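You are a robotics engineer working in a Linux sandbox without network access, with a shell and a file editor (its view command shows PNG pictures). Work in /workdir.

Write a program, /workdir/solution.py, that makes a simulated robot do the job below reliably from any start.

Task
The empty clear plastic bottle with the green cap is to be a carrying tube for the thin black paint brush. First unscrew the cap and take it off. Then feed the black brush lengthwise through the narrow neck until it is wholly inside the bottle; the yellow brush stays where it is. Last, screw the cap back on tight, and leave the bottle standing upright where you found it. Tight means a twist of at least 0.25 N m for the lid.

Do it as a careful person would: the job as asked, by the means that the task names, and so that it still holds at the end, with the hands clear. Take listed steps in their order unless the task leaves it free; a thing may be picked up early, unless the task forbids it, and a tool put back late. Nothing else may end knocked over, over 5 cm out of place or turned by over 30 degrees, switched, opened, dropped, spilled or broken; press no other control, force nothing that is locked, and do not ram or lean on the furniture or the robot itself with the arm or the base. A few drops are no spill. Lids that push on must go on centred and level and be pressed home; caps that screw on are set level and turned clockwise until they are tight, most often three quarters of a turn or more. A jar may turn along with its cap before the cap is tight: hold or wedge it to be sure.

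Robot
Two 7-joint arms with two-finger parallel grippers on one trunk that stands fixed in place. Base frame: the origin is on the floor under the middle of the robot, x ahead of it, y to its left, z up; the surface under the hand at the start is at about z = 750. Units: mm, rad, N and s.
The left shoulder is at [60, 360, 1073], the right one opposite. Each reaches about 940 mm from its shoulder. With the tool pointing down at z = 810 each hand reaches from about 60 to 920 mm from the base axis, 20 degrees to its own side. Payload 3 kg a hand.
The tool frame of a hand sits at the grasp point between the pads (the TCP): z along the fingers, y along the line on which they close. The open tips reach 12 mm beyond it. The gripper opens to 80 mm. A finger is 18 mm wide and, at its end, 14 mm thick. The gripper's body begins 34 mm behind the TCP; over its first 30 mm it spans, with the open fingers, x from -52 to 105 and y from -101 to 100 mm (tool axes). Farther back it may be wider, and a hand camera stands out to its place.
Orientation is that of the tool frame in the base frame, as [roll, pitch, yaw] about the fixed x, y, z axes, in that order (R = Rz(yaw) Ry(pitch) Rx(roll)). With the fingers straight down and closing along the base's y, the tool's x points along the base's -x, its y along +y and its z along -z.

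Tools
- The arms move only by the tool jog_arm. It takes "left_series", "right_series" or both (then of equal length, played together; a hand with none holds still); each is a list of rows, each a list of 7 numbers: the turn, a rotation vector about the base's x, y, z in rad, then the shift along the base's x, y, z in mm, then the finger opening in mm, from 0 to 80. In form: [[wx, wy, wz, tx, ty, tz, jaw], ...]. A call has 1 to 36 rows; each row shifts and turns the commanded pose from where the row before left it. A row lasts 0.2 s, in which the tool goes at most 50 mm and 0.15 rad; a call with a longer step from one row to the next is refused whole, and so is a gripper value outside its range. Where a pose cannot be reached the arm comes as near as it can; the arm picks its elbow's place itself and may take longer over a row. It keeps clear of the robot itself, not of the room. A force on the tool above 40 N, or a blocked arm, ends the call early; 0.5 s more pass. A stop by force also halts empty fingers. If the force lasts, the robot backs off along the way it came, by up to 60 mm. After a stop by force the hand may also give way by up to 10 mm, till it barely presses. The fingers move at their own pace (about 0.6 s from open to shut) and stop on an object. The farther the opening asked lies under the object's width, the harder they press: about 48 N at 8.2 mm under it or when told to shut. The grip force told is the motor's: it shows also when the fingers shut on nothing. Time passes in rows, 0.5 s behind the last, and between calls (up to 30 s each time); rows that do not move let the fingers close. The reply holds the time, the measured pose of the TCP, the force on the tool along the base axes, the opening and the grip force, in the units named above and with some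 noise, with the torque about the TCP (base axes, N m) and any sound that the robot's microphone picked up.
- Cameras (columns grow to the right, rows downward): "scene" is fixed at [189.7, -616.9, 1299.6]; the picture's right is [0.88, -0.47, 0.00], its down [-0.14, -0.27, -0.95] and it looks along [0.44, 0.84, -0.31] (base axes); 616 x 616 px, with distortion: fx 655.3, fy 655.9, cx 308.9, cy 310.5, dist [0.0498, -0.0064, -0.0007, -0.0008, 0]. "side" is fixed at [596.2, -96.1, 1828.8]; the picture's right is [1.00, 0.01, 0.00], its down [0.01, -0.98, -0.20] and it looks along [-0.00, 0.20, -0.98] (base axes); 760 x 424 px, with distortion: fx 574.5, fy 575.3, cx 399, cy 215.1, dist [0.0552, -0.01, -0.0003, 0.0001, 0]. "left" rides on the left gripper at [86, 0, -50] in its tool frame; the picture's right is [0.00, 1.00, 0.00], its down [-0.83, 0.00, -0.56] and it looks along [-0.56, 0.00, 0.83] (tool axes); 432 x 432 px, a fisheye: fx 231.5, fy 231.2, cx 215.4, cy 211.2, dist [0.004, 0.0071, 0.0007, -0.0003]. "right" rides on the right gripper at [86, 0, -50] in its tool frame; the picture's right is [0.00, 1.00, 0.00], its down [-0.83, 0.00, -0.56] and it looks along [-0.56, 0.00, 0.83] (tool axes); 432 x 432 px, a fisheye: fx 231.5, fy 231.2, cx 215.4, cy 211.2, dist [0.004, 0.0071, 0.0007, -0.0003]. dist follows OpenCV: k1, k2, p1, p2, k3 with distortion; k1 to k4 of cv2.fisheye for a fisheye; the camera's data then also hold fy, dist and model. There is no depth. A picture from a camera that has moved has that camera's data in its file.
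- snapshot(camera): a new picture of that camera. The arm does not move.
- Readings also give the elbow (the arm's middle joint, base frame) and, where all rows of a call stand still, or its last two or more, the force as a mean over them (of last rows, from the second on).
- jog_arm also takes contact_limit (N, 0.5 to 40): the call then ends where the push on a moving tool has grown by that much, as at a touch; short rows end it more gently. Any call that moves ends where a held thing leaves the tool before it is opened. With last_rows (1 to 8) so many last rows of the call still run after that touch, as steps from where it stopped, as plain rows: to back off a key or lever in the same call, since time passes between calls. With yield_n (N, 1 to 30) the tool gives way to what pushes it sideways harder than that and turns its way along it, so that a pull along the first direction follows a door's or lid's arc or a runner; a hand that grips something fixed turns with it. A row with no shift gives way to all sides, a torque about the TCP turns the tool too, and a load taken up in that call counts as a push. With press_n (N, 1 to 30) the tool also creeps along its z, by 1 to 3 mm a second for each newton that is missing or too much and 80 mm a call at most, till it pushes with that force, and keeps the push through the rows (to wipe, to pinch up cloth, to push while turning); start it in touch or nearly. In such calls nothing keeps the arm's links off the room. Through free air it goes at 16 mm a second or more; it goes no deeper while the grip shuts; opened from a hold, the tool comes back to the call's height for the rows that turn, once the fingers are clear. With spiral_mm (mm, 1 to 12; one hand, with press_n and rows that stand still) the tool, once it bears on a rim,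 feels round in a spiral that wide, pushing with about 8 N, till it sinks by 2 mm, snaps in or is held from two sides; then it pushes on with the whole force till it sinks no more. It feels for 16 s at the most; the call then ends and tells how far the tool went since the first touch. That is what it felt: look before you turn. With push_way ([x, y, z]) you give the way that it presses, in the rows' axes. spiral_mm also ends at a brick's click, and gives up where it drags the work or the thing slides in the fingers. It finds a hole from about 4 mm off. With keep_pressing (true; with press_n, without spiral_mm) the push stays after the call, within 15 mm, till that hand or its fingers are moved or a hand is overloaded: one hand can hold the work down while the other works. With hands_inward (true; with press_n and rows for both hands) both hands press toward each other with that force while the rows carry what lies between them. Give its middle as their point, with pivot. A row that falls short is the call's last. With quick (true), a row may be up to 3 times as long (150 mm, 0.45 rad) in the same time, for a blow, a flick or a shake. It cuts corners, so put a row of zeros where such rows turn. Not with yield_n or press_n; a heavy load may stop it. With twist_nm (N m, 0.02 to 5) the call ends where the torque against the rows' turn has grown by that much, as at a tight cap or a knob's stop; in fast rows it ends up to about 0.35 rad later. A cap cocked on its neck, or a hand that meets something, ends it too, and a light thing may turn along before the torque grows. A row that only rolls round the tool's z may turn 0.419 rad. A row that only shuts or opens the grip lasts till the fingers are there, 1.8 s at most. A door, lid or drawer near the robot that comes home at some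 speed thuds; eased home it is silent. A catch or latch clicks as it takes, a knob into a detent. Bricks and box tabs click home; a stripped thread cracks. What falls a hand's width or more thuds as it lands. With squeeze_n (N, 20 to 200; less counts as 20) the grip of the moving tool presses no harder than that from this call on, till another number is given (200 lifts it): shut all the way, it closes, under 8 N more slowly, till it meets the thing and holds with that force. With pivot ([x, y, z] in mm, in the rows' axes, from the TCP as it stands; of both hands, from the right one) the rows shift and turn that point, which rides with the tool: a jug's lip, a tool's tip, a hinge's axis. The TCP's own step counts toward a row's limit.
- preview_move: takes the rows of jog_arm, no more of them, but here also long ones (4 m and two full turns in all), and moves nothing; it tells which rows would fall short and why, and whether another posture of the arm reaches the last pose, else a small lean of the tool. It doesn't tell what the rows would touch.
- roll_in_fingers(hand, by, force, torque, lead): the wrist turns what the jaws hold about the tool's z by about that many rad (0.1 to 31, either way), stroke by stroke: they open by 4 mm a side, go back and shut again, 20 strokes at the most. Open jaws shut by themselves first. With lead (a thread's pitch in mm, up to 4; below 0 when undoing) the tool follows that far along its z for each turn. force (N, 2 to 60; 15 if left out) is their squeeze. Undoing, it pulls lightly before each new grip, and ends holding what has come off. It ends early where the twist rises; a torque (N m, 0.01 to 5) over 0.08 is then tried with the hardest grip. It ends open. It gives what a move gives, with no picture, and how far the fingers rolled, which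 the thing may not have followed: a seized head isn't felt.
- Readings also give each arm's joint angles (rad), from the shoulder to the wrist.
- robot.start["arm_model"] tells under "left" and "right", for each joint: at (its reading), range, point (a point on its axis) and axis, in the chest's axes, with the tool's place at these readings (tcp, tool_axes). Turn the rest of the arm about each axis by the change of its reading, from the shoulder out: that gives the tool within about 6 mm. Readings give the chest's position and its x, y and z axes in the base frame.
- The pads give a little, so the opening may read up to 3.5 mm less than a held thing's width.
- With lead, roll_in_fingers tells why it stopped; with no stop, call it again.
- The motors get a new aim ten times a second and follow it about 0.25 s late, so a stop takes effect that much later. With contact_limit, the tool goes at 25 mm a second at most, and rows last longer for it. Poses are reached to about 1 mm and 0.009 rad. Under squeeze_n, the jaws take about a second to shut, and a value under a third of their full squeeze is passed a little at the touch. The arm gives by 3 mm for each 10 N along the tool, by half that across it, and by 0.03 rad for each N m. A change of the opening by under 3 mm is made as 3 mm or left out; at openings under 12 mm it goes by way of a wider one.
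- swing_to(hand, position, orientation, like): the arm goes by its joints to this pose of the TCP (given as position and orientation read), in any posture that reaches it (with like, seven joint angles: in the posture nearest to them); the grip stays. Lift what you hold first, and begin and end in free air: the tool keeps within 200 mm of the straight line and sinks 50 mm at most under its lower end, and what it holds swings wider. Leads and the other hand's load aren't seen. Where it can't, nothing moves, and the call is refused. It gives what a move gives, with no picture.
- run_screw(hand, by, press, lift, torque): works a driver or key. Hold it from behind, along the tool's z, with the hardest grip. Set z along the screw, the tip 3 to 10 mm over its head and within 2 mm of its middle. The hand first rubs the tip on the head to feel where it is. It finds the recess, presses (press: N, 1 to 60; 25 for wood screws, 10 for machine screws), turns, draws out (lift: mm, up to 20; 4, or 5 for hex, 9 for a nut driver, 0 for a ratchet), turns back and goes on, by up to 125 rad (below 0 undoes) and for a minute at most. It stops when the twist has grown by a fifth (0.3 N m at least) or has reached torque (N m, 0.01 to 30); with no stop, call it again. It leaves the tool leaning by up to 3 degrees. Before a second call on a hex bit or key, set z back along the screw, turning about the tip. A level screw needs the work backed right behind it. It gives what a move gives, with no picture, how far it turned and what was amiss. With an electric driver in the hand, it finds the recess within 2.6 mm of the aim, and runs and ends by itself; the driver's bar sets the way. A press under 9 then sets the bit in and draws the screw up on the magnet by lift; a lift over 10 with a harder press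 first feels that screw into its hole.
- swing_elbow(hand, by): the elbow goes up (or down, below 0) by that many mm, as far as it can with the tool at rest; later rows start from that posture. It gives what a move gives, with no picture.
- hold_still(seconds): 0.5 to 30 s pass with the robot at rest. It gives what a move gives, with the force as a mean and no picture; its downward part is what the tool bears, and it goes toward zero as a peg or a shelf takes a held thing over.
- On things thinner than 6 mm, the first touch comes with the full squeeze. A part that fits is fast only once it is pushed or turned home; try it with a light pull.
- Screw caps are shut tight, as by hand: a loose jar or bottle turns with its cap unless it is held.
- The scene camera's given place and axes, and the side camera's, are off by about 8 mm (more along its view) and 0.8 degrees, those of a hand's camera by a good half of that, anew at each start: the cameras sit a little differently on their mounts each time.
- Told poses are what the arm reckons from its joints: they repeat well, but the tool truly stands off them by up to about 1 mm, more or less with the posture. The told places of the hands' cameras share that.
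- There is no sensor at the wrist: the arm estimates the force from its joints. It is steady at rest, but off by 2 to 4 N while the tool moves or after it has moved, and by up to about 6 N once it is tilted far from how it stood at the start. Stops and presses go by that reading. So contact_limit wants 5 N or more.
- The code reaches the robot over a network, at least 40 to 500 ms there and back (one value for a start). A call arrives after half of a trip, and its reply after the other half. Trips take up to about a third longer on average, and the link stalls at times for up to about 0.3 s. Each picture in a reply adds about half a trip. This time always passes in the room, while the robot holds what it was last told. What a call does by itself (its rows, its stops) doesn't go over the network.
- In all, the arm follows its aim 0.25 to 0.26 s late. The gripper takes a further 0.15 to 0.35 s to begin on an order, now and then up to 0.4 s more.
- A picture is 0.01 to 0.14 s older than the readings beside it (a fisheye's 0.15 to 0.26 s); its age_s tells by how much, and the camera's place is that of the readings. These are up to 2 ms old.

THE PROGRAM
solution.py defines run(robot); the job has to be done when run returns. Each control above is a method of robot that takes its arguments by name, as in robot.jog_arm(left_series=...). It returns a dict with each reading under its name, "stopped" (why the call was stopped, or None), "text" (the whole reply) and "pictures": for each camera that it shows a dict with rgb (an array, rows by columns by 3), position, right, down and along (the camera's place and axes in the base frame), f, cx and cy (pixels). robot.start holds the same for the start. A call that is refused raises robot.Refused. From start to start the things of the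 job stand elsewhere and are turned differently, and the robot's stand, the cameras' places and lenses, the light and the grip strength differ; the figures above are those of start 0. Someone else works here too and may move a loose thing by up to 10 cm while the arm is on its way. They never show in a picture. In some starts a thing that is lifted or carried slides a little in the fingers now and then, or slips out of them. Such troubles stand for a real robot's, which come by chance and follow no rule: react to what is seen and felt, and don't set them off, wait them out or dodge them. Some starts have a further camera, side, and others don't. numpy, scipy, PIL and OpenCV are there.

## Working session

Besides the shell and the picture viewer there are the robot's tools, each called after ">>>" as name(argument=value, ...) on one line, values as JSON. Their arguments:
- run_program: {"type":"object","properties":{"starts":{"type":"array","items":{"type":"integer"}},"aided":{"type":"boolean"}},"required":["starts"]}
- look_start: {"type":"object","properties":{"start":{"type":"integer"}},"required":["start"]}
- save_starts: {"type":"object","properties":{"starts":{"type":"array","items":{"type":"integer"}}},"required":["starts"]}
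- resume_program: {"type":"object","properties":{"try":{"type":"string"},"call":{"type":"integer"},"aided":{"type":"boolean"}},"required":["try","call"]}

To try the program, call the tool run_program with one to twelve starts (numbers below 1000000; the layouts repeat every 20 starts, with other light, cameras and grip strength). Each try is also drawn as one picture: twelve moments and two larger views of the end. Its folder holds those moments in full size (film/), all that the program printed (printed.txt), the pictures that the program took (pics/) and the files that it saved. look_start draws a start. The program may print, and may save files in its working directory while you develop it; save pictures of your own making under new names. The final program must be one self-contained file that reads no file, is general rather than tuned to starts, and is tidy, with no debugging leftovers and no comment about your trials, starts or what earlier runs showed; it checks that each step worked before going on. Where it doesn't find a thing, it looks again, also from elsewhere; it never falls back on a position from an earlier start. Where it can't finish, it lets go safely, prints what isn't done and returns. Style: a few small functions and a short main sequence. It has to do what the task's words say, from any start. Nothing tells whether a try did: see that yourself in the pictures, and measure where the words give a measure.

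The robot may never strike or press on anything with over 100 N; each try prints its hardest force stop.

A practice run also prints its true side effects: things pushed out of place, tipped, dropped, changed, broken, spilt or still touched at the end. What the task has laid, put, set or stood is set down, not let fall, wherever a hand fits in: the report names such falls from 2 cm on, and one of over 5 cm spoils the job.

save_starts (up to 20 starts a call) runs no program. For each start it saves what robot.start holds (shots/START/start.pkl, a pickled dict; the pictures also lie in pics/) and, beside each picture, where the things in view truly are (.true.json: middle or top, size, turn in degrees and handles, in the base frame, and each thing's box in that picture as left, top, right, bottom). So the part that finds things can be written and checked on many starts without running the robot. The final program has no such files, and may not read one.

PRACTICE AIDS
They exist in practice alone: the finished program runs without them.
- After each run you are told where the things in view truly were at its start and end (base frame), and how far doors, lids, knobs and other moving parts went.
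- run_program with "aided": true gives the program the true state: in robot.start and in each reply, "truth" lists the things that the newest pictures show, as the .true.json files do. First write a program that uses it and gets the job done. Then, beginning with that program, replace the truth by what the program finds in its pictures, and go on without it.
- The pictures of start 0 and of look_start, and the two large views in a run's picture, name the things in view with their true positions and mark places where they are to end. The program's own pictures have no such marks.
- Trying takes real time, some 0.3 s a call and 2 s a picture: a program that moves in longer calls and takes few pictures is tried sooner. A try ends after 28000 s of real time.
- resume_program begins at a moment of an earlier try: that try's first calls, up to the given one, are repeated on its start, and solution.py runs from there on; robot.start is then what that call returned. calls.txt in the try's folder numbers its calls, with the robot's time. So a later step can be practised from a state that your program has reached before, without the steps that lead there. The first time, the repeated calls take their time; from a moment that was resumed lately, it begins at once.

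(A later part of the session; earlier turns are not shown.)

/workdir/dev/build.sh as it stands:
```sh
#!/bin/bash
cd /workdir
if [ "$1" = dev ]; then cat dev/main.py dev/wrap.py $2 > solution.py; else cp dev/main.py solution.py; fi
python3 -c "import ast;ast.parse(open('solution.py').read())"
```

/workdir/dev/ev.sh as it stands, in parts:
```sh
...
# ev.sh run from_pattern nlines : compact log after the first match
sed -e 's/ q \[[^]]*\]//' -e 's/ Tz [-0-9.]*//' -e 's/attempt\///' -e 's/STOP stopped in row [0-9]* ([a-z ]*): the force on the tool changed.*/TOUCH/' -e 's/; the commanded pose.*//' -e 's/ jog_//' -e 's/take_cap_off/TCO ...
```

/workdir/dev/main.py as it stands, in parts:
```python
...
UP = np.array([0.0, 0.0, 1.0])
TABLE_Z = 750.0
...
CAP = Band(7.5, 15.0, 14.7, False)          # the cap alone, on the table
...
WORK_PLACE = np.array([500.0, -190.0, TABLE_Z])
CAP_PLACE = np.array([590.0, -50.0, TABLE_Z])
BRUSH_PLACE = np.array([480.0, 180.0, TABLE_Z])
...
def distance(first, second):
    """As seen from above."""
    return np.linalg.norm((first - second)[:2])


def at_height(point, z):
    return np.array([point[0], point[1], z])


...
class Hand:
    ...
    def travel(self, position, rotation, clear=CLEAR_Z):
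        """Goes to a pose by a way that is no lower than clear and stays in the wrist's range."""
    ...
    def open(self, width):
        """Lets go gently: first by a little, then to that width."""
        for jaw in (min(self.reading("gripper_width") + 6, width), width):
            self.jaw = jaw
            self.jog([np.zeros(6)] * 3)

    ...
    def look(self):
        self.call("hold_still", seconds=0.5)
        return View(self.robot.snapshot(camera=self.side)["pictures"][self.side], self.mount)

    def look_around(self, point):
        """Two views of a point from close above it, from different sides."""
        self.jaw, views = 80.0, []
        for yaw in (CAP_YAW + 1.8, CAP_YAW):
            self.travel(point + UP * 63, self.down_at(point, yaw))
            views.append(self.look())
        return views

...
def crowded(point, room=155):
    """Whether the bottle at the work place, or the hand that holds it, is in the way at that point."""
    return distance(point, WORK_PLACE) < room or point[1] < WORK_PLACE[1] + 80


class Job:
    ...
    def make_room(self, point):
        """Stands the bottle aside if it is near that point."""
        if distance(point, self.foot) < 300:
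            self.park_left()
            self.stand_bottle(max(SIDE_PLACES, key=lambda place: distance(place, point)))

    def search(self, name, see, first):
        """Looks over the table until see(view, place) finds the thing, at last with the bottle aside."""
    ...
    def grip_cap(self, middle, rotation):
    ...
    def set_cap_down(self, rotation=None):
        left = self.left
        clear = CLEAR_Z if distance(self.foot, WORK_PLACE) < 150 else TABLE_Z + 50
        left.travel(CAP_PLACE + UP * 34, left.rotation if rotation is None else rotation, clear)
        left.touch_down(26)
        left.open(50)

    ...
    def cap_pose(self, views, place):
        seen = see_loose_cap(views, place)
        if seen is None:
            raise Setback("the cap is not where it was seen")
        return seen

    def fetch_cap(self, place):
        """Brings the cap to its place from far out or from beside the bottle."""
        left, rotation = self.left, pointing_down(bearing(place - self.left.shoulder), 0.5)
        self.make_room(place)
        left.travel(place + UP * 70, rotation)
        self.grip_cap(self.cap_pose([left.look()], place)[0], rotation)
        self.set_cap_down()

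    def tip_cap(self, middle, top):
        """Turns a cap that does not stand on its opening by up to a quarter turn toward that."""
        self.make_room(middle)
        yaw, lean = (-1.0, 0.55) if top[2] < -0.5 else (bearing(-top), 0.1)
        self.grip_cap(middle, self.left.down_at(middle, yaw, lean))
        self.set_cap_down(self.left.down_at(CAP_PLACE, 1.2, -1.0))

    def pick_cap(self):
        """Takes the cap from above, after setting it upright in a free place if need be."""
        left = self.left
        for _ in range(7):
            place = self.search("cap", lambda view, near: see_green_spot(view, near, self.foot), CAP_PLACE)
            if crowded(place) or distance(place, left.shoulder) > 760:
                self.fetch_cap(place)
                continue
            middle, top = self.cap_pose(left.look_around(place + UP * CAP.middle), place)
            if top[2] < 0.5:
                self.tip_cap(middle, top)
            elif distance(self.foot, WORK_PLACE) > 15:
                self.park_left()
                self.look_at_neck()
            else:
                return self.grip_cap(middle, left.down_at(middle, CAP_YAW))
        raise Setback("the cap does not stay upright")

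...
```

>>> run_program(starts=[65,41,27,67,68,69,70,71,72,73,74,75], aided=true)

```text
start 65: the program ran to its end; ended at 415 s after 203 calls; force stops 0; side effects: none; picture: runs/019_start65/film.png
truly, at the start (base frame, mm): soda bottle middle [408.0, -305.0, 866.0], turned -99.0 degrees; black paint brush middle [480.0, 100.0, 753.0], turned -180.0 degrees; lid middle [408.0, -305.0, 978.0], turned -99.0 degrees
truly, at the end (base frame, mm): soda bottle middle [410.0, -304.0, 866.0], turned -106.0 degrees; black paint brush middle [406.0, -299.0, 844.0], turned -45.0 degrees; lid middle [410.0, -304.0, 978.0], turned -4.0 degrees
take_cap_off: the left hand was stopped: test drop of cap
feed_brush: the left hand was stopped: test drop of brush
put_cap_on: the right hand was stopped: test drop of bottle

start 41: the program ran to its end; ended at 540 s after 309 calls; force stops 0; side effects: soda/cap on the floor; picture: runs/019_start41/film.png
truly, at the start (base frame, mm): soda bottle middle [679.0, -210.0, 866.0], turned -180.0 degrees; black paint brush middle [480.0, 200.0, 753.0], turned 180.0 degrees; lid middle [679.0, -210.0, 978.0], turned -180.0 degrees
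truly, at the end (base frame, mm): soda bottle middle [678.0, -210.0, 866.0], turned 180.0 degrees; black paint brush middle [678.0, -216.0, 844.0], turned 136.0 degrees
take_cap_off: the left hand was stopped: test drop of cap
feed_brush: the left hand was stopped: test drop of brush
put_cap_on: the cap is not to be seen
put_cap_on: the right hand was stopped: test drop of bottle
put_cap_on: the bottle does not stand upright in the fingers
put_cap_on: the cap is not to be seen
put_cap_on: the cap is not to be seen
Not done: put_cap_on, return_bottle

start 27: the program ran to its end; ended at 505 s after 243 calls; force stops 0; side effects: none; picture: runs/019_start27/film.png
truly, at the start (base frame, mm): soda bottle middle [570.0, -54.0, 866.0], turned 154.0 degrees; black paint brush middle [480.0, 150.0, 753.0], turned -180.0 degrees; lid middle [570.0, -54.0, 978.0], turned 154.0 degrees
truly, at the end (base frame, mm): soda bottle middle [568.0, -54.0, 866.0], turned 149.0 degrees; black paint brush middle [571.0, -61.0, 844.0], turned -23.0 degrees; lid middle [568.0, -54.0, 978.0], turned -64.0 degrees
feed_brush: the left hand was stopped: test drop of brush
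put_cap_on: the left hand was stopped: test drop of cap

start 67: the program ran to its end; ended at 570 s after 262 calls; force stops 0; side effects: none; picture: runs/019_start67/film.png
truly, at the start (base frame, mm): soda bottle middle [570.0, -54.0, 866.0], turned 154.0 degrees; black paint brush middle [480.0, 150.0, 753.0], turned -180.0 degrees; lid middle [570.0, -54.0, 978.0], turned 154.0 degrees
truly, at the end (base frame, mm): soda bottle middle [568.0, -59.0, 866.0], turned 126.0 degrees; black paint brush middle [568.0, -52.0, 844.0], turned 134.0 degrees; lid middle [568.0, -59.0, 979.0], turned 131.0 degrees
take_cap_off: the left hand was stopped: test drop of cap
feed_brush: the left hand was stopped: test drop of brush
put_cap_on: the right hand was stopped: test drop of bottle

start 68: the program ran to its end; ended at 385 s after 164 calls; force stops 0; side effects: none; picture: runs/019_start68/film.png
truly, at the start (base frame, mm): soda bottle middle [573.0, -37.0, 866.0], turned -7.0 degrees; black paint brush middle [480.0, 150.0, 753.0], turned -180.0 degrees; lid middle [573.0, -37.0, 978.0], turned -7.0 degrees
truly, at the end (base frame, mm): soda bottle middle [572.0, -38.0, 866.0], turned -9.0 degrees; black paint brush middle [571.0, -32.0, 844.0], turned -20.0 degrees; lid middle [572.0, -38.0, 979.0], turned 77.0 degrees
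take_cap_off: the right hand was stopped: test drop of bottle
feed_brush: the brush did not go through the neck
put_cap_on: the left hand was stopped: test drop of cap

start 69: the program ran to its end; ended at 415 s after 185 calls; force stops 0; side effects: none; picture: runs/019_start69/film.png
truly, at the start (base frame, mm): soda bottle middle [451.0, -34.0, 866.0], turned 62.0 degrees; black paint brush middle [480.0, 150.0, 753.0], turned -180.0 degrees; lid middle [451.0, -34.0, 978.0], turned 62.0 degrees
truly, at the end (base frame, mm): soda bottle middle [454.0, -39.0, 866.0], turned 24.0 degrees; black paint brush middle [455.0, -44.0, 844.0], turned -41.0 degrees; lid middle [454.0, -39.0, 978.0], turned 111.0 degrees
take_cap_off: the left hand was stopped: test drop of cap
feed_brush: the left hand was stopped: test drop of brush
put_cap_on: the right hand was stopped: test drop of bottle

start 70: the program ran to its end; ended at 573 s after 261 calls; force stops 0; side effects: none; picture: runs/019_start70/film.png
truly, at the start (base frame, mm): soda bottle middle [744.0, -72.0, 866.0], turned -53.0 degrees; black paint brush middle [530.0, 100.0, 753.0], turned -180.0 degrees; lid middle [744.0, -72.0, 978.0], turned -53.0 degrees
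truly, at the end (base frame, mm): soda bottle middle [743.0, -72.0, 866.0], turned -65.0 degrees; black paint brush middle [741.0, -78.0, 844.0], turned -39.0 degrees; lid middle [743.0, -72.0, 979.0], turned 23.0 degrees
take_cap_off: the right hand was stopped: test drop of bottle
take_cap_off: the left hand was stopped: test drop of cap
feed_brush: the left hand was stopped: test drop of brush
feed_brush: the brush does not hang well in the fingers
put_cap_on: the bottle does not stand upright in the fingers

start 71: the program ran to its end; ended at 566 s after 267 calls; force stops 0; side effects: none; picture: runs/019_start71/film.png
truly, at the start (base frame, mm): soda bottle middle [753.0, -160.0, 866.0], turned 177.0 degrees; black paint brush middle [480.0, 150.0, 753.0], turned -180.0 degrees; lid middle [753.0, -160.0, 978.0], turned 177.0 degrees
truly, at the end (base frame, mm): soda bottle middle [753.0, -158.0, 866.0], turned 171.0 degrees; black paint brush middle [748.0, -160.0, 844.0], turned 125.0 degrees; lid middle [753.0, -158.0, 978.0], turned -22.0 degrees
take_cap_off: the left hand was stopped: test drop of cap
feed_brush: the left hand was stopped: test drop of brush
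put_cap_on: the right hand was stopped: test drop of bottle

start 72: the program ran to its end; ended at 664 s after 308 calls; force stops 0; side effects: brush was dropped, not set down; soda/cap was dropped, not set down; picture: runs/019_start72/film.png
truly, at the start (base frame, mm): soda bottle middle [625.0, -161.0, 866.0], turned 54.0 degrees; black paint brush middle [480.0, 100.0, 753.0], turned 180.0 degrees; lid middle [625.0, -161.0, 978.0], turned 54.0 degrees
truly, at the end (base frame, mm): soda bottle middle [625.0, -160.0, 866.0], turned 71.0 degrees; black paint brush middle [622.0, -163.0, 844.0], turned 80.0 degrees; lid middle [625.0, -160.0, 978.0], turned 138.0 degrees
feed_brush: the left hand was stopped: test drop of brush
feed_brush: the left hand was stopped: stopped in row 9 (left hand): the held thing left the tool; the commanded pose is now the measured one
feed_brush: the right hand was stopped: test drop of bottle
put_cap_on: the left hand was stopped: test drop of cap

start 73: the program ran to its end; ended at 537 s after 249 calls; force stops 0; side effects: soda/cap was dropped, not set down; brush was dropped, not set down; picture: runs/019_start73/film.png
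truly, at the start (base frame, mm): soda bottle middle [677.0, -195.0, 866.0], turned 141.0 degrees; black paint brush middle [480.0, 100.0, 753.0], turned 180.0 degrees; lid middle [677.0, -195.0, 978.0], turned 141.0 degrees
truly, at the end (base frame, mm): soda bottle middle [674.0, -196.0, 866.0], turned 138.0 degrees; black paint brush middle [673.0, -203.0, 844.0], turned 114.0 degrees; lid middle [674.0, -196.0, 979.0], turned -130.0 degrees
take_cap_off: the right hand was stopped: test drop of bottle
feed_brush: the left hand was stopped: test drop of brush
put_cap_on: the left hand was stopped: test drop of cap

start 74: the program ran to its end; ended at 328 s after 140 calls; force stops 0; side effects: none; picture: runs/019_start74/film.png
truly, at the start (base frame, mm): soda bottle middle [462.0, -309.0, 866.0], turned -141.0 degrees; black paint brush middle [480.0, 100.0, 753.0], turned -180.0 degrees; lid middle [462.0, -309.0, 978.0], turned -141.0 degrees
truly, at the end (base frame, mm): soda bottle middle [463.0, -309.0, 866.0], turned -142.0 degrees; black paint brush middle [459.0, -313.0, 844.0], turned -19.0 degrees; lid middle [463.0, -309.0, 979.0], turned -59.0 degrees
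take_cap_off: the left hand was stopped: test drop of cap
feed_brush: the brush did not go through the neck
return_bottle: the right hand was stopped: test drop of bottle

start 75: the program ran to its end; ended at 609 s after 340 calls; force stops 0; side effects: soda/cap is still touched; picture: runs/019_start75/film.png
truly, at the start (base frame, mm): soda bottle middle [377.0, -90.0, 866.0], turned -4.0 degrees; black paint brush middle [480.0, 150.0, 753.0], turned -180.0 degrees; lid middle [377.0, -90.0, 978.0], turned -4.0 degrees
truly, at the end (base frame, mm): soda bottle middle [376.0, -90.0, 866.0], turned -4.0 degrees; black paint brush middle [372.0, -83.0, 844.0], turned 14.0 degrees; lid middle [449.0, 341.0, 1225.0], turned -74.0 degrees
take_cap_off: the left hand was stopped: test drop of cap
feed_brush: the left hand was stopped: test drop of brush
put_cap_on: the right hand was stopped: test drop of bottle
put_cap_on: the left hand shut to 9.1 mm
put_cap_on: the cap is not to be seen
put_cap_on: the cap is not to be seen
put_cap_on: the cap is not to be seen
Not done: put_cap_on, return_bottle
```

```bash
cd /workdir; sh(){ n=$(grep -n "SETBACK $2" runs/019_start$1/log.txt | head -1 | cut -d: -f1); sed -n "$((n-$3)),$((n+$4))p" runs/019_start$1/log.txt | sed -e 's/ q \[[^]]*\]//' -e 's/ Tz [-0-9.]*//' -e 's/attempt\/[a-z_]*\/\?//' -e 's/ jog_//' -e 's/STOP stopped in row.*changed.*/TOUCH/'| grep -v fit_green | cut -c1-160; echo; }; sh 68 "the brush did not" 4 0; sh 74 "the brush did not" 4 0; sh 70 "the brush does not" 12 0; sh 75 "the left hand shut" 24 3
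```

```text
 87 t205  L [503.5, -179.0, 1046.2] w 4.5 F [0.6, -0.8, 2.2]   
 88 t206  L [503.5, -179.0, 1046.2] w 49.8 F [0.6, -0.9, 2.0]   
 89 t210  L [503.6, -178.9, 1046.2] w 0.0 F [0.6, -0.9, 2.2]   
DROPPED brush [ 503.6 -178.9 1046.2]
SETBACK the brush did not go through the neck

 69 t169  L [503.5, -177.5, 1042.8] w 4.4 F [2.6, -0.3, 0.2]   
 70 t171  L [503.4, -177.5, 1042.9] w 49.9 F [2.5, -0.2, 0.4]  ['heard: thud'] 
 71 t174  L [503.4, -177.5, 1043.0] w 0.0 F [2.4, -0.2, 0.3]   
DROPPED brush [ 503.4 -177.5 1043. ]
SETBACK the brush did not go through the neck

 91 t194 pick_brush L [323.6, 100.0, 803.6] w 4.7 F [0.2, 0.6, -2.8]   
 92 t196  L [323.7, 100.1, 1029.5] w 4.7 F [-0.3, 1.9, -1.6]   
 93 t201  L [480.0, 179.4, 1029.2] w 4.4 F [-2.1, 0.7, -2.8]   
 94 t204  L [480.6, 180.2, 1030.9] w 4.4 F [-1.3, 1.7, -2.2]   
 95 t209  L [480.5, 180.5, 1030.7] w 4.4 F [1.9, -0.1, 0.6]   
 97  snap right #15
      truth soda[500, -189, 868] y-19 t0  | blac[474, 155, 978] y6 t16 inL[-52.6, 0.4, 26.3] | lid[579, -66, 758] y-26 t0 
 98 t213  L [480.2, 180.2, 1185.4] w 4.4 F [1.6, 0.3, -2.4]   
 99 t216 aim_brush L [502.3, -178.1, 1217.9] w 4.4 F [1.2, 2.1, -1.5]   
101 aim_brush snap left #16
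      truth soda[501, -189, 868] y-19 t0  | blac[497, -201, 1164] y6 t13 inL[-52.6, -0.3, 26.5] | lid[579, -66, 758] y-26 t0 
       see_brush_tip None
SETBACK the brush does not hang well in the fingers

151 t300 pick_cap/tip_cap/set_cap_down L [590.3, -49.9, 770.3] w 30.7 F [2.0, 0.0, 0.1] {'contact_limit': 5}  TOUCH
152 t301 pick_cap/tip_cap/set_cap_down L [590.0, -49.8, 771.4] w 30.7 F [2.5, 0.1, -1.0]   
153 t302 pick_cap/tip_cap/set_cap_down L [590.0, -49.8, 771.4] w 36.5 F [2.5, 0.1, -0.9]   
154 t304 pick_cap/tip_cap/set_cap_down L [590.0, -49.8, 771.4] w 49.6 F [2.5, 0.1, -1.0]   
155 t305 pick_cap/search L [589.9, -49.8, 828.8] w 79.7 F [0.8, 1.4, -3.3]   
156 t312 pick_cap/search L [590.2, -50.1, 1061.6] w 79.7 F [0.6, 0.6, 2.0]   
157 t314 pick_cap/search L [590.3, -49.9, 1059.3] w 79.7 F [1.5, -0.4, 1.1]   
159 pick_cap/search snap left #26
      truth soda[731, -409, 867] y-83 t0  | blac[734, -401, 844] y-65 t4  | lid[582, -55, 766] y159 t90 
       see_green_spot [580.0, -58.0, 750.0]
160 t318 pick_cap/fetch_cap L [579.7, -58.4, 820.6] w 79.7 F [0.7, -0.8, 2.6]   
162 pick_cap/fetch_cap snap left #27
      truth soda[731, -409, 867] y-83 t0  | blac[734, -401, 844] y-65 t4  | lid[582, -55, 766] y159 t90 
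       see_loose_cap [[581.51, -54.96, 765.0], [-0.36, -0.93, -0.0]]
163 t320 pick_cap/fetch_cap/grip_cap L [579.6, -52.2, 814.8] w 79.7 F [-0.5, -0.2, 0.0]   
164 t322 pick_cap/fetch_cap/grip_cap L [579.0, -54.0, 770.9] w 49.6 F [-0.2, -0.9, 2.0]   
165 t323 pick_cap/fetch_cap/grip_cap L [578.9, -54.0, 770.8] w 9.1 F [-0.2, -0.9, 2.1] {'squeeze_n': 40}  
166 t325 pick_cap/fetch_cap/grip_cap L [578.9, -54.0, 770.9] w 15.1 F [-0.1, -1.0, 2.0]   
167 t327 pick_cap/fetch_cap/grip_cap L [579.0, -53.9, 770.9] w 79.9 F [-0.1, -1.0, 2.1]   
SETBACK the left hand shut to 9.1 mm
169 t330 take_cap_off/look_at_neck/stand_bottle R [727.7, -412.8, 847.9] w 55.2 F [2.7, 2.2, -2.5]   
170 t335 take_cap_off/look_at_neck/stand_bottle R [501.4, -192.7, 847.9] w 55.2 F [1.8, 3.3, -1.6]   
171 t337 take_cap_off/look_at_neck/stand_bottle R [501.7, -192.8, 835.8] w 55.2 F [1.2, 4.2, -0.1] {'contact_limit': 5}  TOUCH
```

```bash
cd /workdir; python3 - <<'E'
s=open('dev/main.py').read()
def rep(a,b):
    global s
    assert s.count(a)==1,(s.count(a),a)
    s=s.replace(a,b)
rep("CAP_PLACE = np.array([590.0, -50.0, TABLE_Z])","CAP_PLACE = np.array([595.0, -40.0, TABLE_Z])")
rep('''        """Brings the cap to its place from far out or from beside the bottle."""
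''','''        """Brings the cap to its place from far out, however it lies."""
''')
rep('''        self.make_room(place)
        left.travel(place + UP * 70, rotation)
        self.grip_cap(self.cap_pose([left.look()], place)[0], rotation)
''','''        left.travel(place + UP * 70, rotation)
        middle, _ = self.cap_pose([left.look()], place)
        self.grip_cap(at_height(middle, TABLE_Z + CAP.middle), rotation)
''')
rep('''            if crowded(place) or distance(place, left.shoulder) > 760:
                self.fetch_cap(place)
                continue
            middle, top = self.cap_pose(left.look_around(place + UP * CAP.middle), place)
            if top[2] < 0.5:
                self.tip_cap(middle, top)
            elif distance(self.foot, WORK_PLACE) > 15:
''','''            if crowded(place):
                self.make_room(place)
            if distance(place, left.shoulder) > 760:
                self.fetch_cap(place)
                continue
            middle, top = self.cap_pose(left.look_around(place + UP * CAP.middle), place)
            if top[2] < 0.5:
                self.tip_cap(middle, top)
            elif crowded(place):
                self.grip_cap(middle, left.rotation)
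                self.set_cap_down()
            elif distance(self.foot, WORK_PLACE) > 15:
''')
open('dev/main.py','w').write(s)
E
sed -n '/def make_room/,/def search/p' dev/main.py; python3 - <<'E'
import re,glob,numpy as np
# where do dropped caps end up
for f in sorted(glob.glob('/workdir/runs/01[3-9]*/log.txt')):
    L=open(f).read().split('\n')
    for i,l in enumerate(L):
        if l.startswith('DROPPED cap') or ('held thing left' in l and l.startswith(' ') or 'held thing left' in l and l[0].isdigit()) and 'cap' in l and 'feed_brush' not in l:
            pos=re.search(r'\[([^]]*)\]',l)[1]
            nxt=[m for m in (re.search(r'lid(\[[^]]*\]) y\S+ (t\d+)',x) for x in L[i:i+60]) if m]
            print(f.split('/')[-2],'forced' if l[0]=='D' else 'REAL  ',l.split()[2][8:] if l[0]!='D' else '',np.round([float(x) for x in pos.replace(',',' ').split()]),nxt[0].groups() if nxt else None)
E
```

```text
    def make_room(self, point):
        """Stands the bottle aside if it is near that point."""
        if distance(point, self.foot) < 300:
            self.park_left()
            self.stand_bottle(max(SIDE_PLACES, key=lambda place: distance(place, point)))

    def search(self, name, see, first):
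013_start22 REAL   _off/set_cap_down [ 577.  -70. 1030.] None
013_start27 REAL   down [ 590.  -50. 1030.] None
013_start34 REAL   down [590. -50. 894.] None
013_start39 REAL   _off/set_cap_down [590. -50. 865.] None
014_start34 REAL   take_cap_off/set_cap_down [ 591.  -51. 1030.] ('[580, -43, 758]', 't0')
014_start39 REAL   take_cap_off/set_cap_down [590. -50. 784.] ('[570, -41, 758]', 't0')
015_start40 forced  [ 513. -168. 1030.] ('[534, -151, 758]', 't180')
015_start41 forced  [ 537. -131. 1030.] ('[478, -97, 758]', 't0')
015_start42 forced  [ 565.  -84. 1030.] ('[751, -178, 758]', 't180')
015_start43 forced  [ 543. -124. 1030.] ('[537, -148, 758]', 't0')
015_start44 forced  [ 500. -189. 1024.] ('[500, -190, 983]', 't0')
015_start45 forced  [ 500. -190. 1018.] ('[500, -189, 983]', 't0')
015_start46 forced  [ 561.  -93. 1030.] ('[561, -93, 758]', 't0')
015_start47 forced  [ 499. -189. 1025.] ('[500, -189, 983]', 't0')
016_start49 REAL   take_cap_off/set_cap_down [590. -51. 885.] ('[618, 4, 758]', 't180')
017_start42 forced  [ 520. -155. 1030.] ('[595, 178, 758]', 't180')
017_start44 forced  [592. -48. 850.] ('[591, -48, 758]', 't0')
017_start45 forced  [ 557. -100. 1030.] ('[556, -101, 758]', 't0')
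017_start47 forced  [ 587.  -60. 1030.] ('[342, 66, 758]', 't180')
017_start53 forced  [ 538. -131. 1030.] ('[537, -131, 758]', 't0')
017_start54 forced  [590. -49. 891.] ('[538, -18, 758]', 't0')
017_start55 forced  [590. -51. 914.] ('[589, -51, 758]', 't0')
017_start56 forced  [ 550. -112. 1030.] ('[551, -111, 758]', 't0')
017_start57 forced  [589. -48. 981.] ('[590, -48, 758]', 't0')
017_start58 forced  [ 516. -162. 1030.] ('[760, 101, 758]', 't180')
017_start58 REAL   put_cap_on/seat_cap [ 653.  -18. 1030.] ('[694, 13, 758]', 't180')
018_start47 forced  [ 525. -148. 1030.] ('[677, -25, 758]', 't0')
018_start47 REAL   put_cap_on/seat_cap [677. -26. 854.] ('[676, -24, 758]', 't0')
018_start47 REAL   put_cap_on/seat_cap [ 549. -117. 1029.] ('[576, -73, 758]', 't0')
018_start55 forced  [ 552. -110. 1030.] ('[552, -110, 758]', 't0')
018_start59 forced  [ 572.  -74. 1030.] ('[571, -74, 758]', 't0')
018_start60 REAL   take_cap_off/set_cap_down [ 590.  -50. 1030.] ('[677, 7, 758]', 't0')
018_start60 forced  [ 575. -108. 1030.] ('[575, -108, 758]', 't0')
018_start61 forced  [ 500. -188. 1027.] ('[537, -219, 863]', 't143')
018_start63 forced  [ 572.  -78. 1030.] ('[573, -78, 758]', 't0')
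018_start64 forced  [ 563.  -91. 1030.] ('[478, -40, 758]', 't180')
018_start65 forced  [ 509. -178. 1030.] ('[477, -155, 766]', 't90')
018_start66 forced  [ 498. -189. 1023.] ('[499, -189, 983]', 't0')
019_start27 forced  [589. -52. 918.] ('[523, -16, 758]', 't180')
019_start41 forced  [ 523. -150. 1030.] None
019_start65 forced  [ 540. -129. 1030.] ('[539, -130, 758]', 't0')
019_start67 forced  [ 517. -162. 1030.] ('[695, 159, 758]', 't180')
019_start68 forced  [591. -50. 806.] ('[591, -49, 758]', 't0')
019_start69 forced  [ 556. -103. 1030.] ('[545, -94, 758]', 't0')
019_start70 forced  [ 579.  -67. 1030.] ('[579, -66, 758]', 't0')
019_start71 forced  [590. -50. 865.] ('[525, -15, 758]', 't180')
019_start72 forced  [ 547. -114. 1030.] ('[525, -72, 758]', 't0')
019_start73 forced  [ 569.  -83. 1029.] ('[570, -82, 758]', 't0')
019_start74 forced  [590. -50. 950.] ('[590, -51, 758]', 't0')
019_start75 forced  [ 539. -129. 1030.] ('[500, -94, 758]', 't180')
```

```bash
cd /workdir; dev/build.sh dev
```

```text
(no output)
```

>>> run_program(starts=[76,77,78,79,80,81,82,83,84,85,86,87], aided=true)

```text
start 76: the program ran to its end; ended at 405 s after 170 calls; force stops 0; side effects: none; picture: runs/020_start76/film.png
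truly, at the start (base frame, mm): soda bottle middle [443.0, -126.0, 866.0], turned -123.0 degrees; black paint brush middle [480.0, 200.0, 753.0], turned 180.0 degrees; lid middle [443.0, -126.0, 978.0], turned -123.0 degrees
truly, at the end (base frame, mm): soda bottle middle [448.0, -128.0, 866.0], turned -123.0 degrees; black paint brush middle [447.0, -121.0, 844.0], turned 0.0 degrees; lid middle [448.0, -128.0, 978.0], turned -45.0 degrees
put_cap_on: the cap does not go onto the neck

start 77: the program ran to its end; ended at 316 s after 129 calls; force stops 0; side effects: none; picture: runs/020_start77/film.png
truly, at the start (base frame, mm): soda bottle middle [625.0, -20.0, 866.0], turned -132.0 degrees; black paint brush middle [480.0, 200.0, 753.0], turned -180.0 degrees; lid middle [625.0, -20.0, 978.0], turned -132.0 degrees
truly, at the end (base frame, mm): soda bottle middle [626.0, -21.0, 866.0], turned -136.0 degrees; black paint brush middle [622.0, -17.0, 844.0], turned -30.0 degrees; lid middle [626.0, -21.0, 979.0], turned -49.0 degrees

start 78: the program ran to its end; ended at 328 s after 133 calls; force stops 0; side effects: none; picture: runs/020_start78/film.png
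truly, at the start (base frame, mm): soda bottle middle [679.0, -231.0, 866.0], turned 126.0 degrees; black paint brush middle [480.0, 150.0, 753.0], turned -180.0 degrees; lid middle [679.0, -231.0, 978.0], turned 126.0 degrees
truly, at the end (base frame, mm): soda bottle middle [677.0, -234.0, 866.0], turned 119.0 degrees; black paint brush middle [677.0, -229.0, 844.0], turned -51.0 degrees; lid middle [677.0, -234.0, 979.0], turned -157.0 degrees

start 79: the program ran to its end; ended at 288 s after 130 calls; force stops 0; side effects: none; picture: runs/020_start79/film.png
truly, at the start (base frame, mm): soda bottle middle [357.0, -121.0, 866.0], turned 154.0 degrees; black paint brush middle [480.0, 150.0, 753.0], turned -180.0 degrees; lid middle [357.0, -121.0, 978.0], turned 154.0 degrees
truly, at the end (base frame, mm): soda bottle middle [358.0, -121.0, 866.0], turned 149.0 degrees; black paint brush middle [356.0, -114.0, 844.0], turned 13.0 degrees; lid middle [358.0, -121.0, 979.0], turned -129.0 degrees

start 80: the program ran to its end; ended at 297 s after 130 calls; force stops 0; side effects: none; picture: runs/020_start80/film.png
truly, at the start (base frame, mm): soda bottle middle [782.0, -27.0, 866.0], turned -64.0 degrees; black paint brush middle [530.0, 200.0, 753.0], turned -180.0 degrees; lid middle [782.0, -27.0, 978.0], turned -64.0 degrees
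truly, at the end (base frame, mm): soda bottle middle [782.0, -25.0, 866.0], turned -70.0 degrees; black paint brush middle [788.0, -22.0, 844.0], turned -58.0 degrees; lid middle [782.0, -25.0, 979.0], turned 14.0 degrees

start 81: the program ran to its end; ended at 290 s after 130 calls; force stops 0; side effects: none; picture: runs/020_start81/film.png
truly, at the start (base frame, mm): soda bottle middle [679.0, -210.0, 866.0], turned -180.0 degrees; black paint brush middle [480.0, 200.0, 753.0], turned 180.0 degrees; lid middle [679.0, -210.0, 978.0], turned -180.0 degrees
truly, at the end (base frame, mm): soda bottle middle [678.0, -210.0, 866.0], turned 179.0 degrees; black paint brush middle [670.0, -210.0, 844.0], turned -44.0 degrees; lid middle [678.0, -210.0, 978.0], turned -99.0 degrees

start 82: the program ran to its end; ended at 318 s after 127 calls; force stops 0; side effects: none; picture: runs/020_start82/film.png
truly, at the start (base frame, mm): soda bottle middle [408.0, -231.0, 866.0], turned -144.0 degrees; black paint brush middle [480.0, 100.0, 753.0], turned 180.0 degrees; lid middle [408.0, -231.0, 978.0], turned -144.0 degrees
truly, at the end (base frame, mm): soda bottle middle [410.0, -233.0, 866.0], turned -139.0 degrees; black paint brush middle [401.0, -231.0, 844.0], turned 0.0 degrees; lid middle [410.0, -233.0, 979.0], turned -43.0 degrees

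start 83: the program ran to its end; ended at 334 s after 131 calls; force stops 0; side effects: none; picture: runs/020_start83/film.png
truly, at the start (base frame, mm): soda bottle middle [487.0, -243.0, 866.0], turned -89.0 degrees; black paint brush middle [530.0, 100.0, 753.0], turned -180.0 degrees; lid middle [487.0, -243.0, 978.0], turned -89.0 degrees
truly, at the end (base frame, mm): soda bottle middle [487.0, -242.0, 866.0], turned -92.0 degrees; black paint brush middle [486.0, -236.0, 844.0], turned -19.0 degrees; lid middle [487.0, -242.0, 979.0], turned -2.0 degrees

start 84: the program ran to its end; ended at 287 s after 127 calls; force stops 0; side effects: none; picture: runs/020_start84/film.png
truly, at the start (base frame, mm): soda bottle middle [337.0, -244.0, 866.0], turned 8.0 degrees; black paint brush middle [480.0, 150.0, 753.0], turned 180.0 degrees; lid middle [337.0, -244.0, 978.0], turned 8.0 degrees
truly, at the end (base frame, mm): soda bottle middle [340.0, -251.0, 866.0], turned -6.0 degrees; black paint brush middle [346.0, -254.0, 844.0], turned -3.0 degrees; lid middle [340.0, -251.0, 979.0], turned 86.0 degrees

start 85: the program ran to its end; ended at 313 s after 127 calls; force stops 0; side effects: none; picture: runs/020_start85/film.png
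truly, at the start (base frame, mm): soda bottle middle [408.0, -305.0, 866.0], turned -99.0 degrees; black paint brush middle [480.0, 100.0, 753.0], turned -180.0 degrees; lid middle [408.0, -305.0, 978.0], turned -99.0 degrees
truly, at the end (base frame, mm): soda bottle middle [409.0, -310.0, 866.0], turned -113.0 degrees; black paint brush middle [405.0, -304.0, 844.0], turned -23.0 degrees; lid middle [409.0, -310.0, 979.0], turned -36.0 degrees

start 86: the program ran to its end; ended at 293 s after 127 calls; force stops 0; side effects: none; picture: runs/020_start86/film.png
truly, at the start (base frame, mm): soda bottle middle [645.0, -271.0, 866.0], turned -11.0 degrees; black paint brush middle [480.0, 150.0, 753.0], turned -180.0 degrees; lid middle [645.0, -271.0, 978.0], turned -11.0 degrees
truly, at the end (base frame, mm): soda bottle middle [652.0, -276.0, 866.0], turned -14.0 degrees; black paint brush middle [657.0, -272.0, 844.0], turned -46.0 degrees; lid middle [652.0, -276.0, 978.0], turned 56.0 degrees

start 87: the program ran to its end; ended at 317 s after 127 calls; force stops 0; side effects: none; picture: runs/020_start87/film.png
truly, at the start (base frame, mm): soda bottle middle [570.0, -54.0, 866.0], turned 154.0 degrees; black paint brush middle [480.0, 150.0, 753.0], turned -180.0 degrees; lid middle [570.0, -54.0, 978.0], turned 154.0 degrees
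truly, at the end (base frame, mm): soda bottle middle [570.0, -61.0, 866.0], turned 143.0 degrees; black paint brush middle [572.0, -57.0, 844.0], turned -30.0 degrees; lid middle [570.0, -61.0, 978.0], turned -135.0 degrees
```

```bash
cd /workdir; sh(){ n=$(grep -n "$2" runs/020_start$1/log.txt | head -1 | cut -d: -f1); sed -n "$((n-$3)),$((n+$4))p" runs/020_start$1/log.txt | sed -e 's/ q \[[^]]*\]//' -e 's/attempt\/[a-z_]*\/\?//' -e 's/ jog_//' -e 's/STOP stopped in row.*changed.*/TOUCH/'| grep -v fit_green | cut -c1-${5:-170}; echo; }; sh 76 "SETBACK" 24 0 220;  sh 86 "return_bottle/stand_bottle" 7 12; grep -h "tighten_cap roll" runs/020*/log.txt | sed -e 's/.*Tz/Tz/' -e 's/ q \[[^]]*\]//' -e 's/{.*}//' | cut -c1-200
```

```text
       see_loose_cap [[595.64, -39.58, 757.5], [0.0, 0.0, 1.0]]
 97 t230 pick_cap/grip_cap L [594.9, -39.3, 809.3] w 80.0 F [0.2, 0.2, 0.2] Tz -0.03   
 98 t232 pick_cap/grip_cap L [596.2, -39.4, 764.7] w 49.9 F [-0.7, -1.3, -0.6] Tz -0.12   
 99 t234 pick_cap/grip_cap L [595.6, -39.9, 764.6] w 30.4 F [-0.5, -0.8, -1.0] Tz -0.13 {'squeeze_n': 40}  
100 t237 seat_cap L [595.9, -39.6, 1030.4] w 30.4 F [-1.3, 0.4, -0.5] Tz -0.12   
101 t239 seat_cap L [498.6, -186.9, 1029.4] w 30.4 F [-0.5, -1.7, -1.0] Tz -0.13   
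102 t240 seat_cap L [498.6, -187.1, 1014.7] w 30.4 F [-0.8, -0.6, 0.1] Tz -0.04   
104 seat_cap/held_cap snap left #20
      truth soda[500, -188, 868] y-137 t0  | blac[494, -183, 845] y-14 t4  | lid[499, -187, 1009] y-147 t0 in[0.2, 0.2, 6.1]
       see_held_cap [[1.14, -0.57, 6.65], 0.01]
105 t243 seat_cap L [498.7, -186.3, 1002.7] w 30.4 F [-0.6, 0.9, -0.5] Tz -0.02   
106 t245 seat_cap L [498.8, -186.9, 997.9] w 30.4 F [-0.9, 0.8, 1.3] Tz -0.04 {'contact_limit': 5}  TOUCH
107 t246 seat_cap L [498.5, -185.8, 998.6] w 30.4 F [-0.9, 0.3, 0.1] Tz -0.06   
109 seat_cap/held_cap snap left #21
      truth soda[500, -188, 867] y-137 t0  | blac[494, -183, 844] y-14 t4  | lid[498, -186, 992] y-147 t0 in[-0.4, -0.4, 6.6]
       see_held_cap [[0.92, -0.35, 6.6], 0.02]
110 t265 seat_cap L [493.3, -184.9, 997.5] w 30.4 F [3.5, -0.8, 8.6] Tz -0.04 {'press_n': 8, 'spiral_mm': 5} ['the left tool went since the first touch: [-5.4, 1.8, 0.3]'] 
112 seat_cap/held_cap snap left #22
      truth soda[498, -187, 867] y-137 t1  | blac[496, -193, 844] y-14 t5  | lid[494, -185, 991] y-147 t1 in[0.4, 0.2, 6.5]
       see_held_cap [[0.86, -0.05, 6.76], 0.02]
SETBACK the cap does not go onto the neck

114 t270 look_at_neck L [500.0, -189.4, 1030.6] w 79.6 F [-0.8, -0.2, 1.0] Tz 0.05   
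116 look_at_neck snap left #23
      truth soda[501, -192, 867] y14 t0  | blac[501, -186, 844] y-17 t5  | lid[501, -192, 979] y85 t0 
       see_capped 1.0
       see_band [499.68, -191.88, 751.42]
117 t277 park_left L [449.7, 299.7, 1230.5] w 79.6 F [-0.2, -1.1, 1.0] Tz 0.0   
118 t278 stand_bottle R [500.2, -192.5, 849.0] w 56.4 F [-2.0, -2.9, -0.5] Tz 0.16   
119 t281 stand_bottle R [642.9, -272.9, 847.4] w 56.4 F [-3.7, -2.4, -1.4] Tz 0.05   
120 t284 stand_bottle R [643.0, -272.6, 836.1] w 56.4 F [-3.3, -2.8, 0.1] Tz 0.16 {'contact_limit': 5}  TOUCH
121 t284 stand_bottle R [643.0, -272.6, 836.1] w 56.4 F [-3.3, -2.8, 0.2] Tz 0.18   
122 t286 release_bottle R [642.9, -272.7, 837.2] w 62.3 F [-2.6, -3.0, -0.9] Tz 0.24   
123 t287 release_bottle R [642.8, -272.7, 836.2] w 80.0 F [-2.4, -3.4, -1.4] Tz 0.36   
124 t289 release_bottle R [628.5, -332.0, 856.2] w 80.0 F [-2.2, -1.1, -0.8] Tz 0.19   
125 t292 face_bottle R [611.5, -395.4, 1050.2] w 80.0 F [-3.4, -1.6, -1.1] Tz 0.11   
127 face_bottle snap right #24
      truth soda[652, -276, 866] y-14 t0  | blac[657, -272, 844] y-46 t5  | lid[652, -276, 978] y56 t0 
       see_band [650.45, -274.52, 750.0]

Tz -0.04  ['fingers rolled: 4.573', 'strokes: 4'] STOP the twist at the wrist rose to the torque asked for
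Tz -0.11  ['fingers rolled: 4.747', 'strokes: 4'] STOP the twist at the wrist rose to the torque asked for
Tz -0.03  ['fingers rolled: 4.73', 'strokes: 5'] STOP the twist at the wrist rose to the torque asked for
Tz -0.01  ['fingers rolled: 4.73', 'strokes: 4'] STOP the twist at the wrist rose to the torque asked for
Tz -0.21  ['fingers rolled: 4.73', 'strokes: 4'] STOP the twist at the wrist rose to the torque asked for
Tz 0.15  ['fingers rolled: 4.73', 'strokes: 4'] STOP the twist at the wrist rose to the torque asked for
Tz -0.12  ['fingers rolled: 4.73', 'strokes: 4'] STOP the twist at the wrist rose to the torque asked for
Tz -0.02  ['fingers rolled: 4.73', 'strokes: 4'] STOP the twist at the wrist rose to the torque asked for
Tz -0.07  ['fingers rolled: 4.73', 'strokes: 4'] STOP the twist at the wrist rose to the torque asked for
Tz 0.03  ['fingers rolled: 4.747', 'strokes: 4'] STOP the twist at the wrist rose to the torque asked for
Tz -0.08  ['fingers rolled: 4.73', 'strokes: 4'] STOP the twist at the wrist rose to the torque asked for
Tz -0.15  ['fingers rolled: 4.73', 'strokes: 5'] STOP the twist at the wrist rose to the torque asked for
```

```bash
cd /workdir; cat > solution.py <<'E'
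import numpy as np
from scipy.spatial.transform import Rotation
def run(robot):
    r=robot.start
    R=Rotation.from_euler('xyz',r['right_orientation']).as_matrix()
    def show(n,r):
        t=robot.snapshot(camera='right')['truth']
        b=[x for x in t if x['name'].startswith('soda')][0]
        print(n,r['right_position'],r['right_gripper_width'],b['centre'],b['yaw'],b['tilt'],((np.array(b['centre'])-r['right_position'])@R).round(1), b['size'])
    show('held',r)
    w=r['right_gripper_width']
    for j in (w+6,80):
        r=robot.jog_arm(right_series=[[0,0,0,0,0,0,j]]*3); show('open',r)
    for k in range(4):
        d=(-15*R[:,2]+[0,0,5]).tolist()
        r=robot.jog_arm(right_series=[[0,0,0,*d,80]]); show('back',r)
E
grep -n "^ *12[0-3]" runs/020_start86/calls.txt | cut -c1-120; grep -n "release_bottle" runs/020_start8[47]/log.txt | cut -c1-90
```

```text
120:120 283.5 s jog_arm
121:121 284.2 s jog_arm
122:122 285.8 s jog_arm
123:123 287.2 s jog_arm
runs/020_start84/log.txt:156:122 t280 attempt/return_bottle/release_bottle jog_ R [339.0, 
runs/020_start84/log.txt:157:123 t281 attempt/return_bottle/release_bottle jog_ R [339.0, 
runs/020_start84/log.txt:158:124 t283 attempt/return_bottle/release_bottle jog_ R [376.6, 
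runs/020_start87/log.txt:156:122 t309 attempt/return_bottle/release_bottle jog_ R [569.0, 
runs/020_start87/log.txt:157:123 t311 attempt/return_bottle/release_bottle jog_ R [569.0, 
runs/020_start87/log.txt:158:124 t313 attempt/return_bottle/release_bottle jog_ R [577.7, 
```

>>> resume_program(try="020_start86", call=121, aided=true)

```text
start 86: the program ran to its end; ended at 291 s after 13 calls; force stops 0; side effects: none; picture: runs/021_start86/film.png
truly, at the start (base frame, mm): soda bottle middle [645.0, -271.0, 866.0], turned -11.0 degrees; black paint brush middle [480.0, 150.0, 753.0], turned -180.0 degrees; lid middle [645.0, -271.0, 978.0], turned -11.0 degrees
truly, at the end (base frame, mm): soda bottle middle [652.0, -275.0, 866.0], turned -14.0 degrees; black paint brush middle [656.0, -270.0, 844.0], turned -46.0 degrees; lid middle [652.0, -275.0, 978.0], turned 56.0 degrees
held [642.9, -272.8, 836.0] 56.4 [643.0, -273.0, 867.0] -14.0 0 [31.   0.1 -0.1] [66.0, 66.0, 233.0]
open [643.0, -272.6, 837.2] 62.3 [644.0, -273.0, 867.0] -14.0 1 [29.8  1.1 -0. ] [66.0, 66.0, 233.0]
open [643.0, -272.9, 836.3] 80.0 [652.0, -275.0, 866.0] -14.0 0 [29.7  9.2  0.3] [66.0, 66.0, 233.0]
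back [639.2, -287.0, 841.4] 80.0 [652.0, -275.0, 866.0] -14.0 0 [24.5  9.5 14.8] [66.0, 66.0, 233.0]
back [635.4, -302.5, 846.7] 80.0 [652.0, -275.0, 866.0] -14.0 0 [19.2  9.4 30.8] [66.0, 66.0, 233.0]
back [632.3, -316.9, 851.7] 80.0 [652.0, -275.0, 866.0] -14.0 0 [14.1  8.9 45.5] [66.0, 66.0, 233.0]
back [628.8, -330.9, 856.4] 80.0 [652.0, -275.0, 866.0] -14.0 0 [ 9.4  8.9 59.9] [66.0, 66.0, 233.0]
```

```bash
cd /workdir; sed -i 's/for j in (w+6,80):/for j in (w+4,w+8,w+12,w+16,80):/; s/range(4)/range(0)/' solution.py
```

```text
(no output)
```

>>> resume_program(try="020_start86", call=121, aided=true)

```text
start 86: the program ran to its end; ended at 291 s after 11 calls; force stops 0; side effects: none; picture: runs/022_start86/film.png
truly, at the start (base frame, mm): soda bottle middle [645.0, -271.0, 866.0], turned -11.0 degrees; black paint brush middle [480.0, 150.0, 753.0], turned -180.0 degrees; lid middle [645.0, -271.0, 978.0], turned -11.0 degrees
truly, at the end (base frame, mm): soda bottle middle [649.0, -274.0, 866.0], turned -14.0 degrees; black paint brush middle [652.0, -269.0, 844.0], turned -46.0 degrees; lid middle [649.0, -274.0, 978.0], turned 56.0 degrees
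held [642.9, -272.8, 836.0] 56.4 [643.0, -273.0, 867.0] -14.0 0 [31.   0.1 -0.1] [66.0, 66.0, 233.0]
open [643.1, -272.6, 837.2] 60.5 [643.0, -273.0, 867.0] -14.0 1 [29.8 -0.  -0.3] [66.0, 66.0, 233.0]
open [643.1, -272.7, 836.1] 64.4 [645.0, -273.0, 867.0] -14.0 0 [30.9  1.9  0.3] [66.0, 66.0, 233.0]
open [643.0, -272.7, 836.0] 68.3 [647.0, -274.0, 867.0] -14.0 0 [31.   4.2 -0.2] [66.0, 66.0, 233.0]
open [643.0, -272.7, 836.1] 72.5 [649.0, -274.0, 866.0] -14.0 0 [29.9  6.1  0.3] [66.0, 66.0, 233.0]
open [643.0, -272.7, 836.0] 80.0 [649.0, -274.0, 866.0] -14.0 0 [30.   6.1  0.3] [66.0, 66.0, 233.0]
```

>>> resume_program(try="020_start87", call=121, aided=true)

```text
start 87: the program ran to its end; ended at 318 s after 11 calls; force stops 0; side effects: none; picture: runs/023_start87/film.png
truly, at the start (base frame, mm): soda bottle middle [570.0, -54.0, 866.0], turned 154.0 degrees; black paint brush middle [480.0, 150.0, 753.0], turned -180.0 degrees; lid middle [570.0, -54.0, 978.0], turned 154.0 degrees
truly, at the end (base frame, mm): soda bottle middle [570.0, -61.0, 866.0], turned 143.0 degrees; black paint brush middle [572.0, -57.0, 844.0], turned -30.0 degrees; lid middle [570.0, -61.0, 978.0], turned -135.0 degrees; yellow paint brush middle [620.0, 190.0, 753.0], turned -180.0 degrees
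held [569.0, -56.7, 836.4] 55.2 [569.0, -56.0, 868.0] 143.0 4 [31.6  0.1  0.7] [66.0, 66.0, 233.0]
open [569.0, -56.8, 836.4] 59.1 [570.0, -62.0, 866.0] 143.0 0 [29.6  0.3 -5.3] [66.0, 66.0, 233.0]
open [569.0, -56.7, 836.4] 63.1 [570.0, -61.0, 866.0] 143.0 0 [29.6  0.4 -4.4] [66.0, 66.0, 233.0]
open [569.0, -56.7, 836.4] 67.1 [570.0, -61.0, 866.0] 143.0 0 [29.6  0.4 -4.4] [66.0, 66.0, 233.0]
open [569.0, -56.7, 836.4] 71.1 [570.0, -61.0, 866.0] 143.0 0 [29.6  0.4 -4.4] [66.0, 66.0, 233.0]
open [569.0, -56.7, 836.4] 79.9 [570.0, -61.0, 866.0] 143.0 0 [29.6  0.4 -4.4] [66.0, 66.0, 233.0]
```

>>> resume_program(try="020_start84", call=121, aided=true)

```text
start 84: the program ran to its end; ended at 286 s after 11 calls; force stops 0; side effects: none; picture: runs/024_start84/film.png
truly, at the start (base frame, mm): soda bottle middle [337.0, -244.0, 866.0], turned 8.0 degrees; black paint brush middle [480.0, 150.0, 753.0], turned 180.0 degrees; lid middle [337.0, -244.0, 978.0], turned 8.0 degrees
truly, at the end (base frame, mm): soda bottle middle [341.0, -250.0, 866.0], turned -7.0 degrees; black paint brush middle [345.0, -245.0, 844.0], turned -4.0 degrees; lid middle [341.0, -250.0, 979.0], turned 85.0 degrees
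held [338.9, -246.1, 836.7] 55.2 [338.0, -245.0, 868.0] -5.0 4 [31.3 -0.   1.4] [66.0, 66.0, 233.0]
open [338.9, -246.0, 836.7] 59.2 [341.0, -249.0, 867.0] -7.0 0 [30.3 -0.3 -3.7] [66.0, 66.0, 233.0]
open [338.9, -246.0, 836.7] 63.2 [341.0, -250.0, 866.0] -7.0 0 [29.3 -0.9 -4.5] [66.0, 66.0, 233.0]
open [338.9, -246.0, 836.7] 67.3 [341.0, -250.0, 866.0] -7.0 0 [29.3 -0.9 -4.5] [66.0, 66.0, 233.0]
open [338.9, -246.0, 836.7] 71.3 [341.0, -250.0, 866.0] -7.0 0 [29.3 -0.9 -4.5] [66.0, 66.0, 233.0]
open [338.9, -246.0, 836.7] 80.0 [341.0, -250.0, 866.0] -7.0 0 [29.3 -0.9 -4.5] [66.0, 66.0, 233.0]
```

```bash
cd /workdir; python3 - <<'E'
import re,glob,numpy as np
n=0
for f in sorted(glob.glob('/workdir/runs/0[012]*/log.txt')):
    L=open(f).read().split('\n'); first={}; picked=set(); n+=1; last={}
    for l in L:
        if 'squeeze_n' in l:
            if ' R ' in l: picked.add('soda')
            elif 'brush' in l: picked.add('blac')
        if 'DROPPED' in l or 'held thing left' in l: picked.update(['blac','lid'])
        if l.strip().startswith('truth'):
            for k,p in re.findall(r'(soda|blac|lid)(\[[^]]*\]) y',l):
                p=np.array(eval(p))
                if k=='lid':
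                    if p[2]<770 and k in last and last[k][2]<770 and np.linalg.norm(p-last[k])>15 and k not in picked: print(f[14:-8],k,last[k],p)
                    last[k]=p; continue
                first.setdefault(k,p)
                if k not in picked and np.linalg.norm(p-first[k])>10: print(f[14:-8],k,first[k],p); picked.add(k)
print(n)
E
```

```text
95
```

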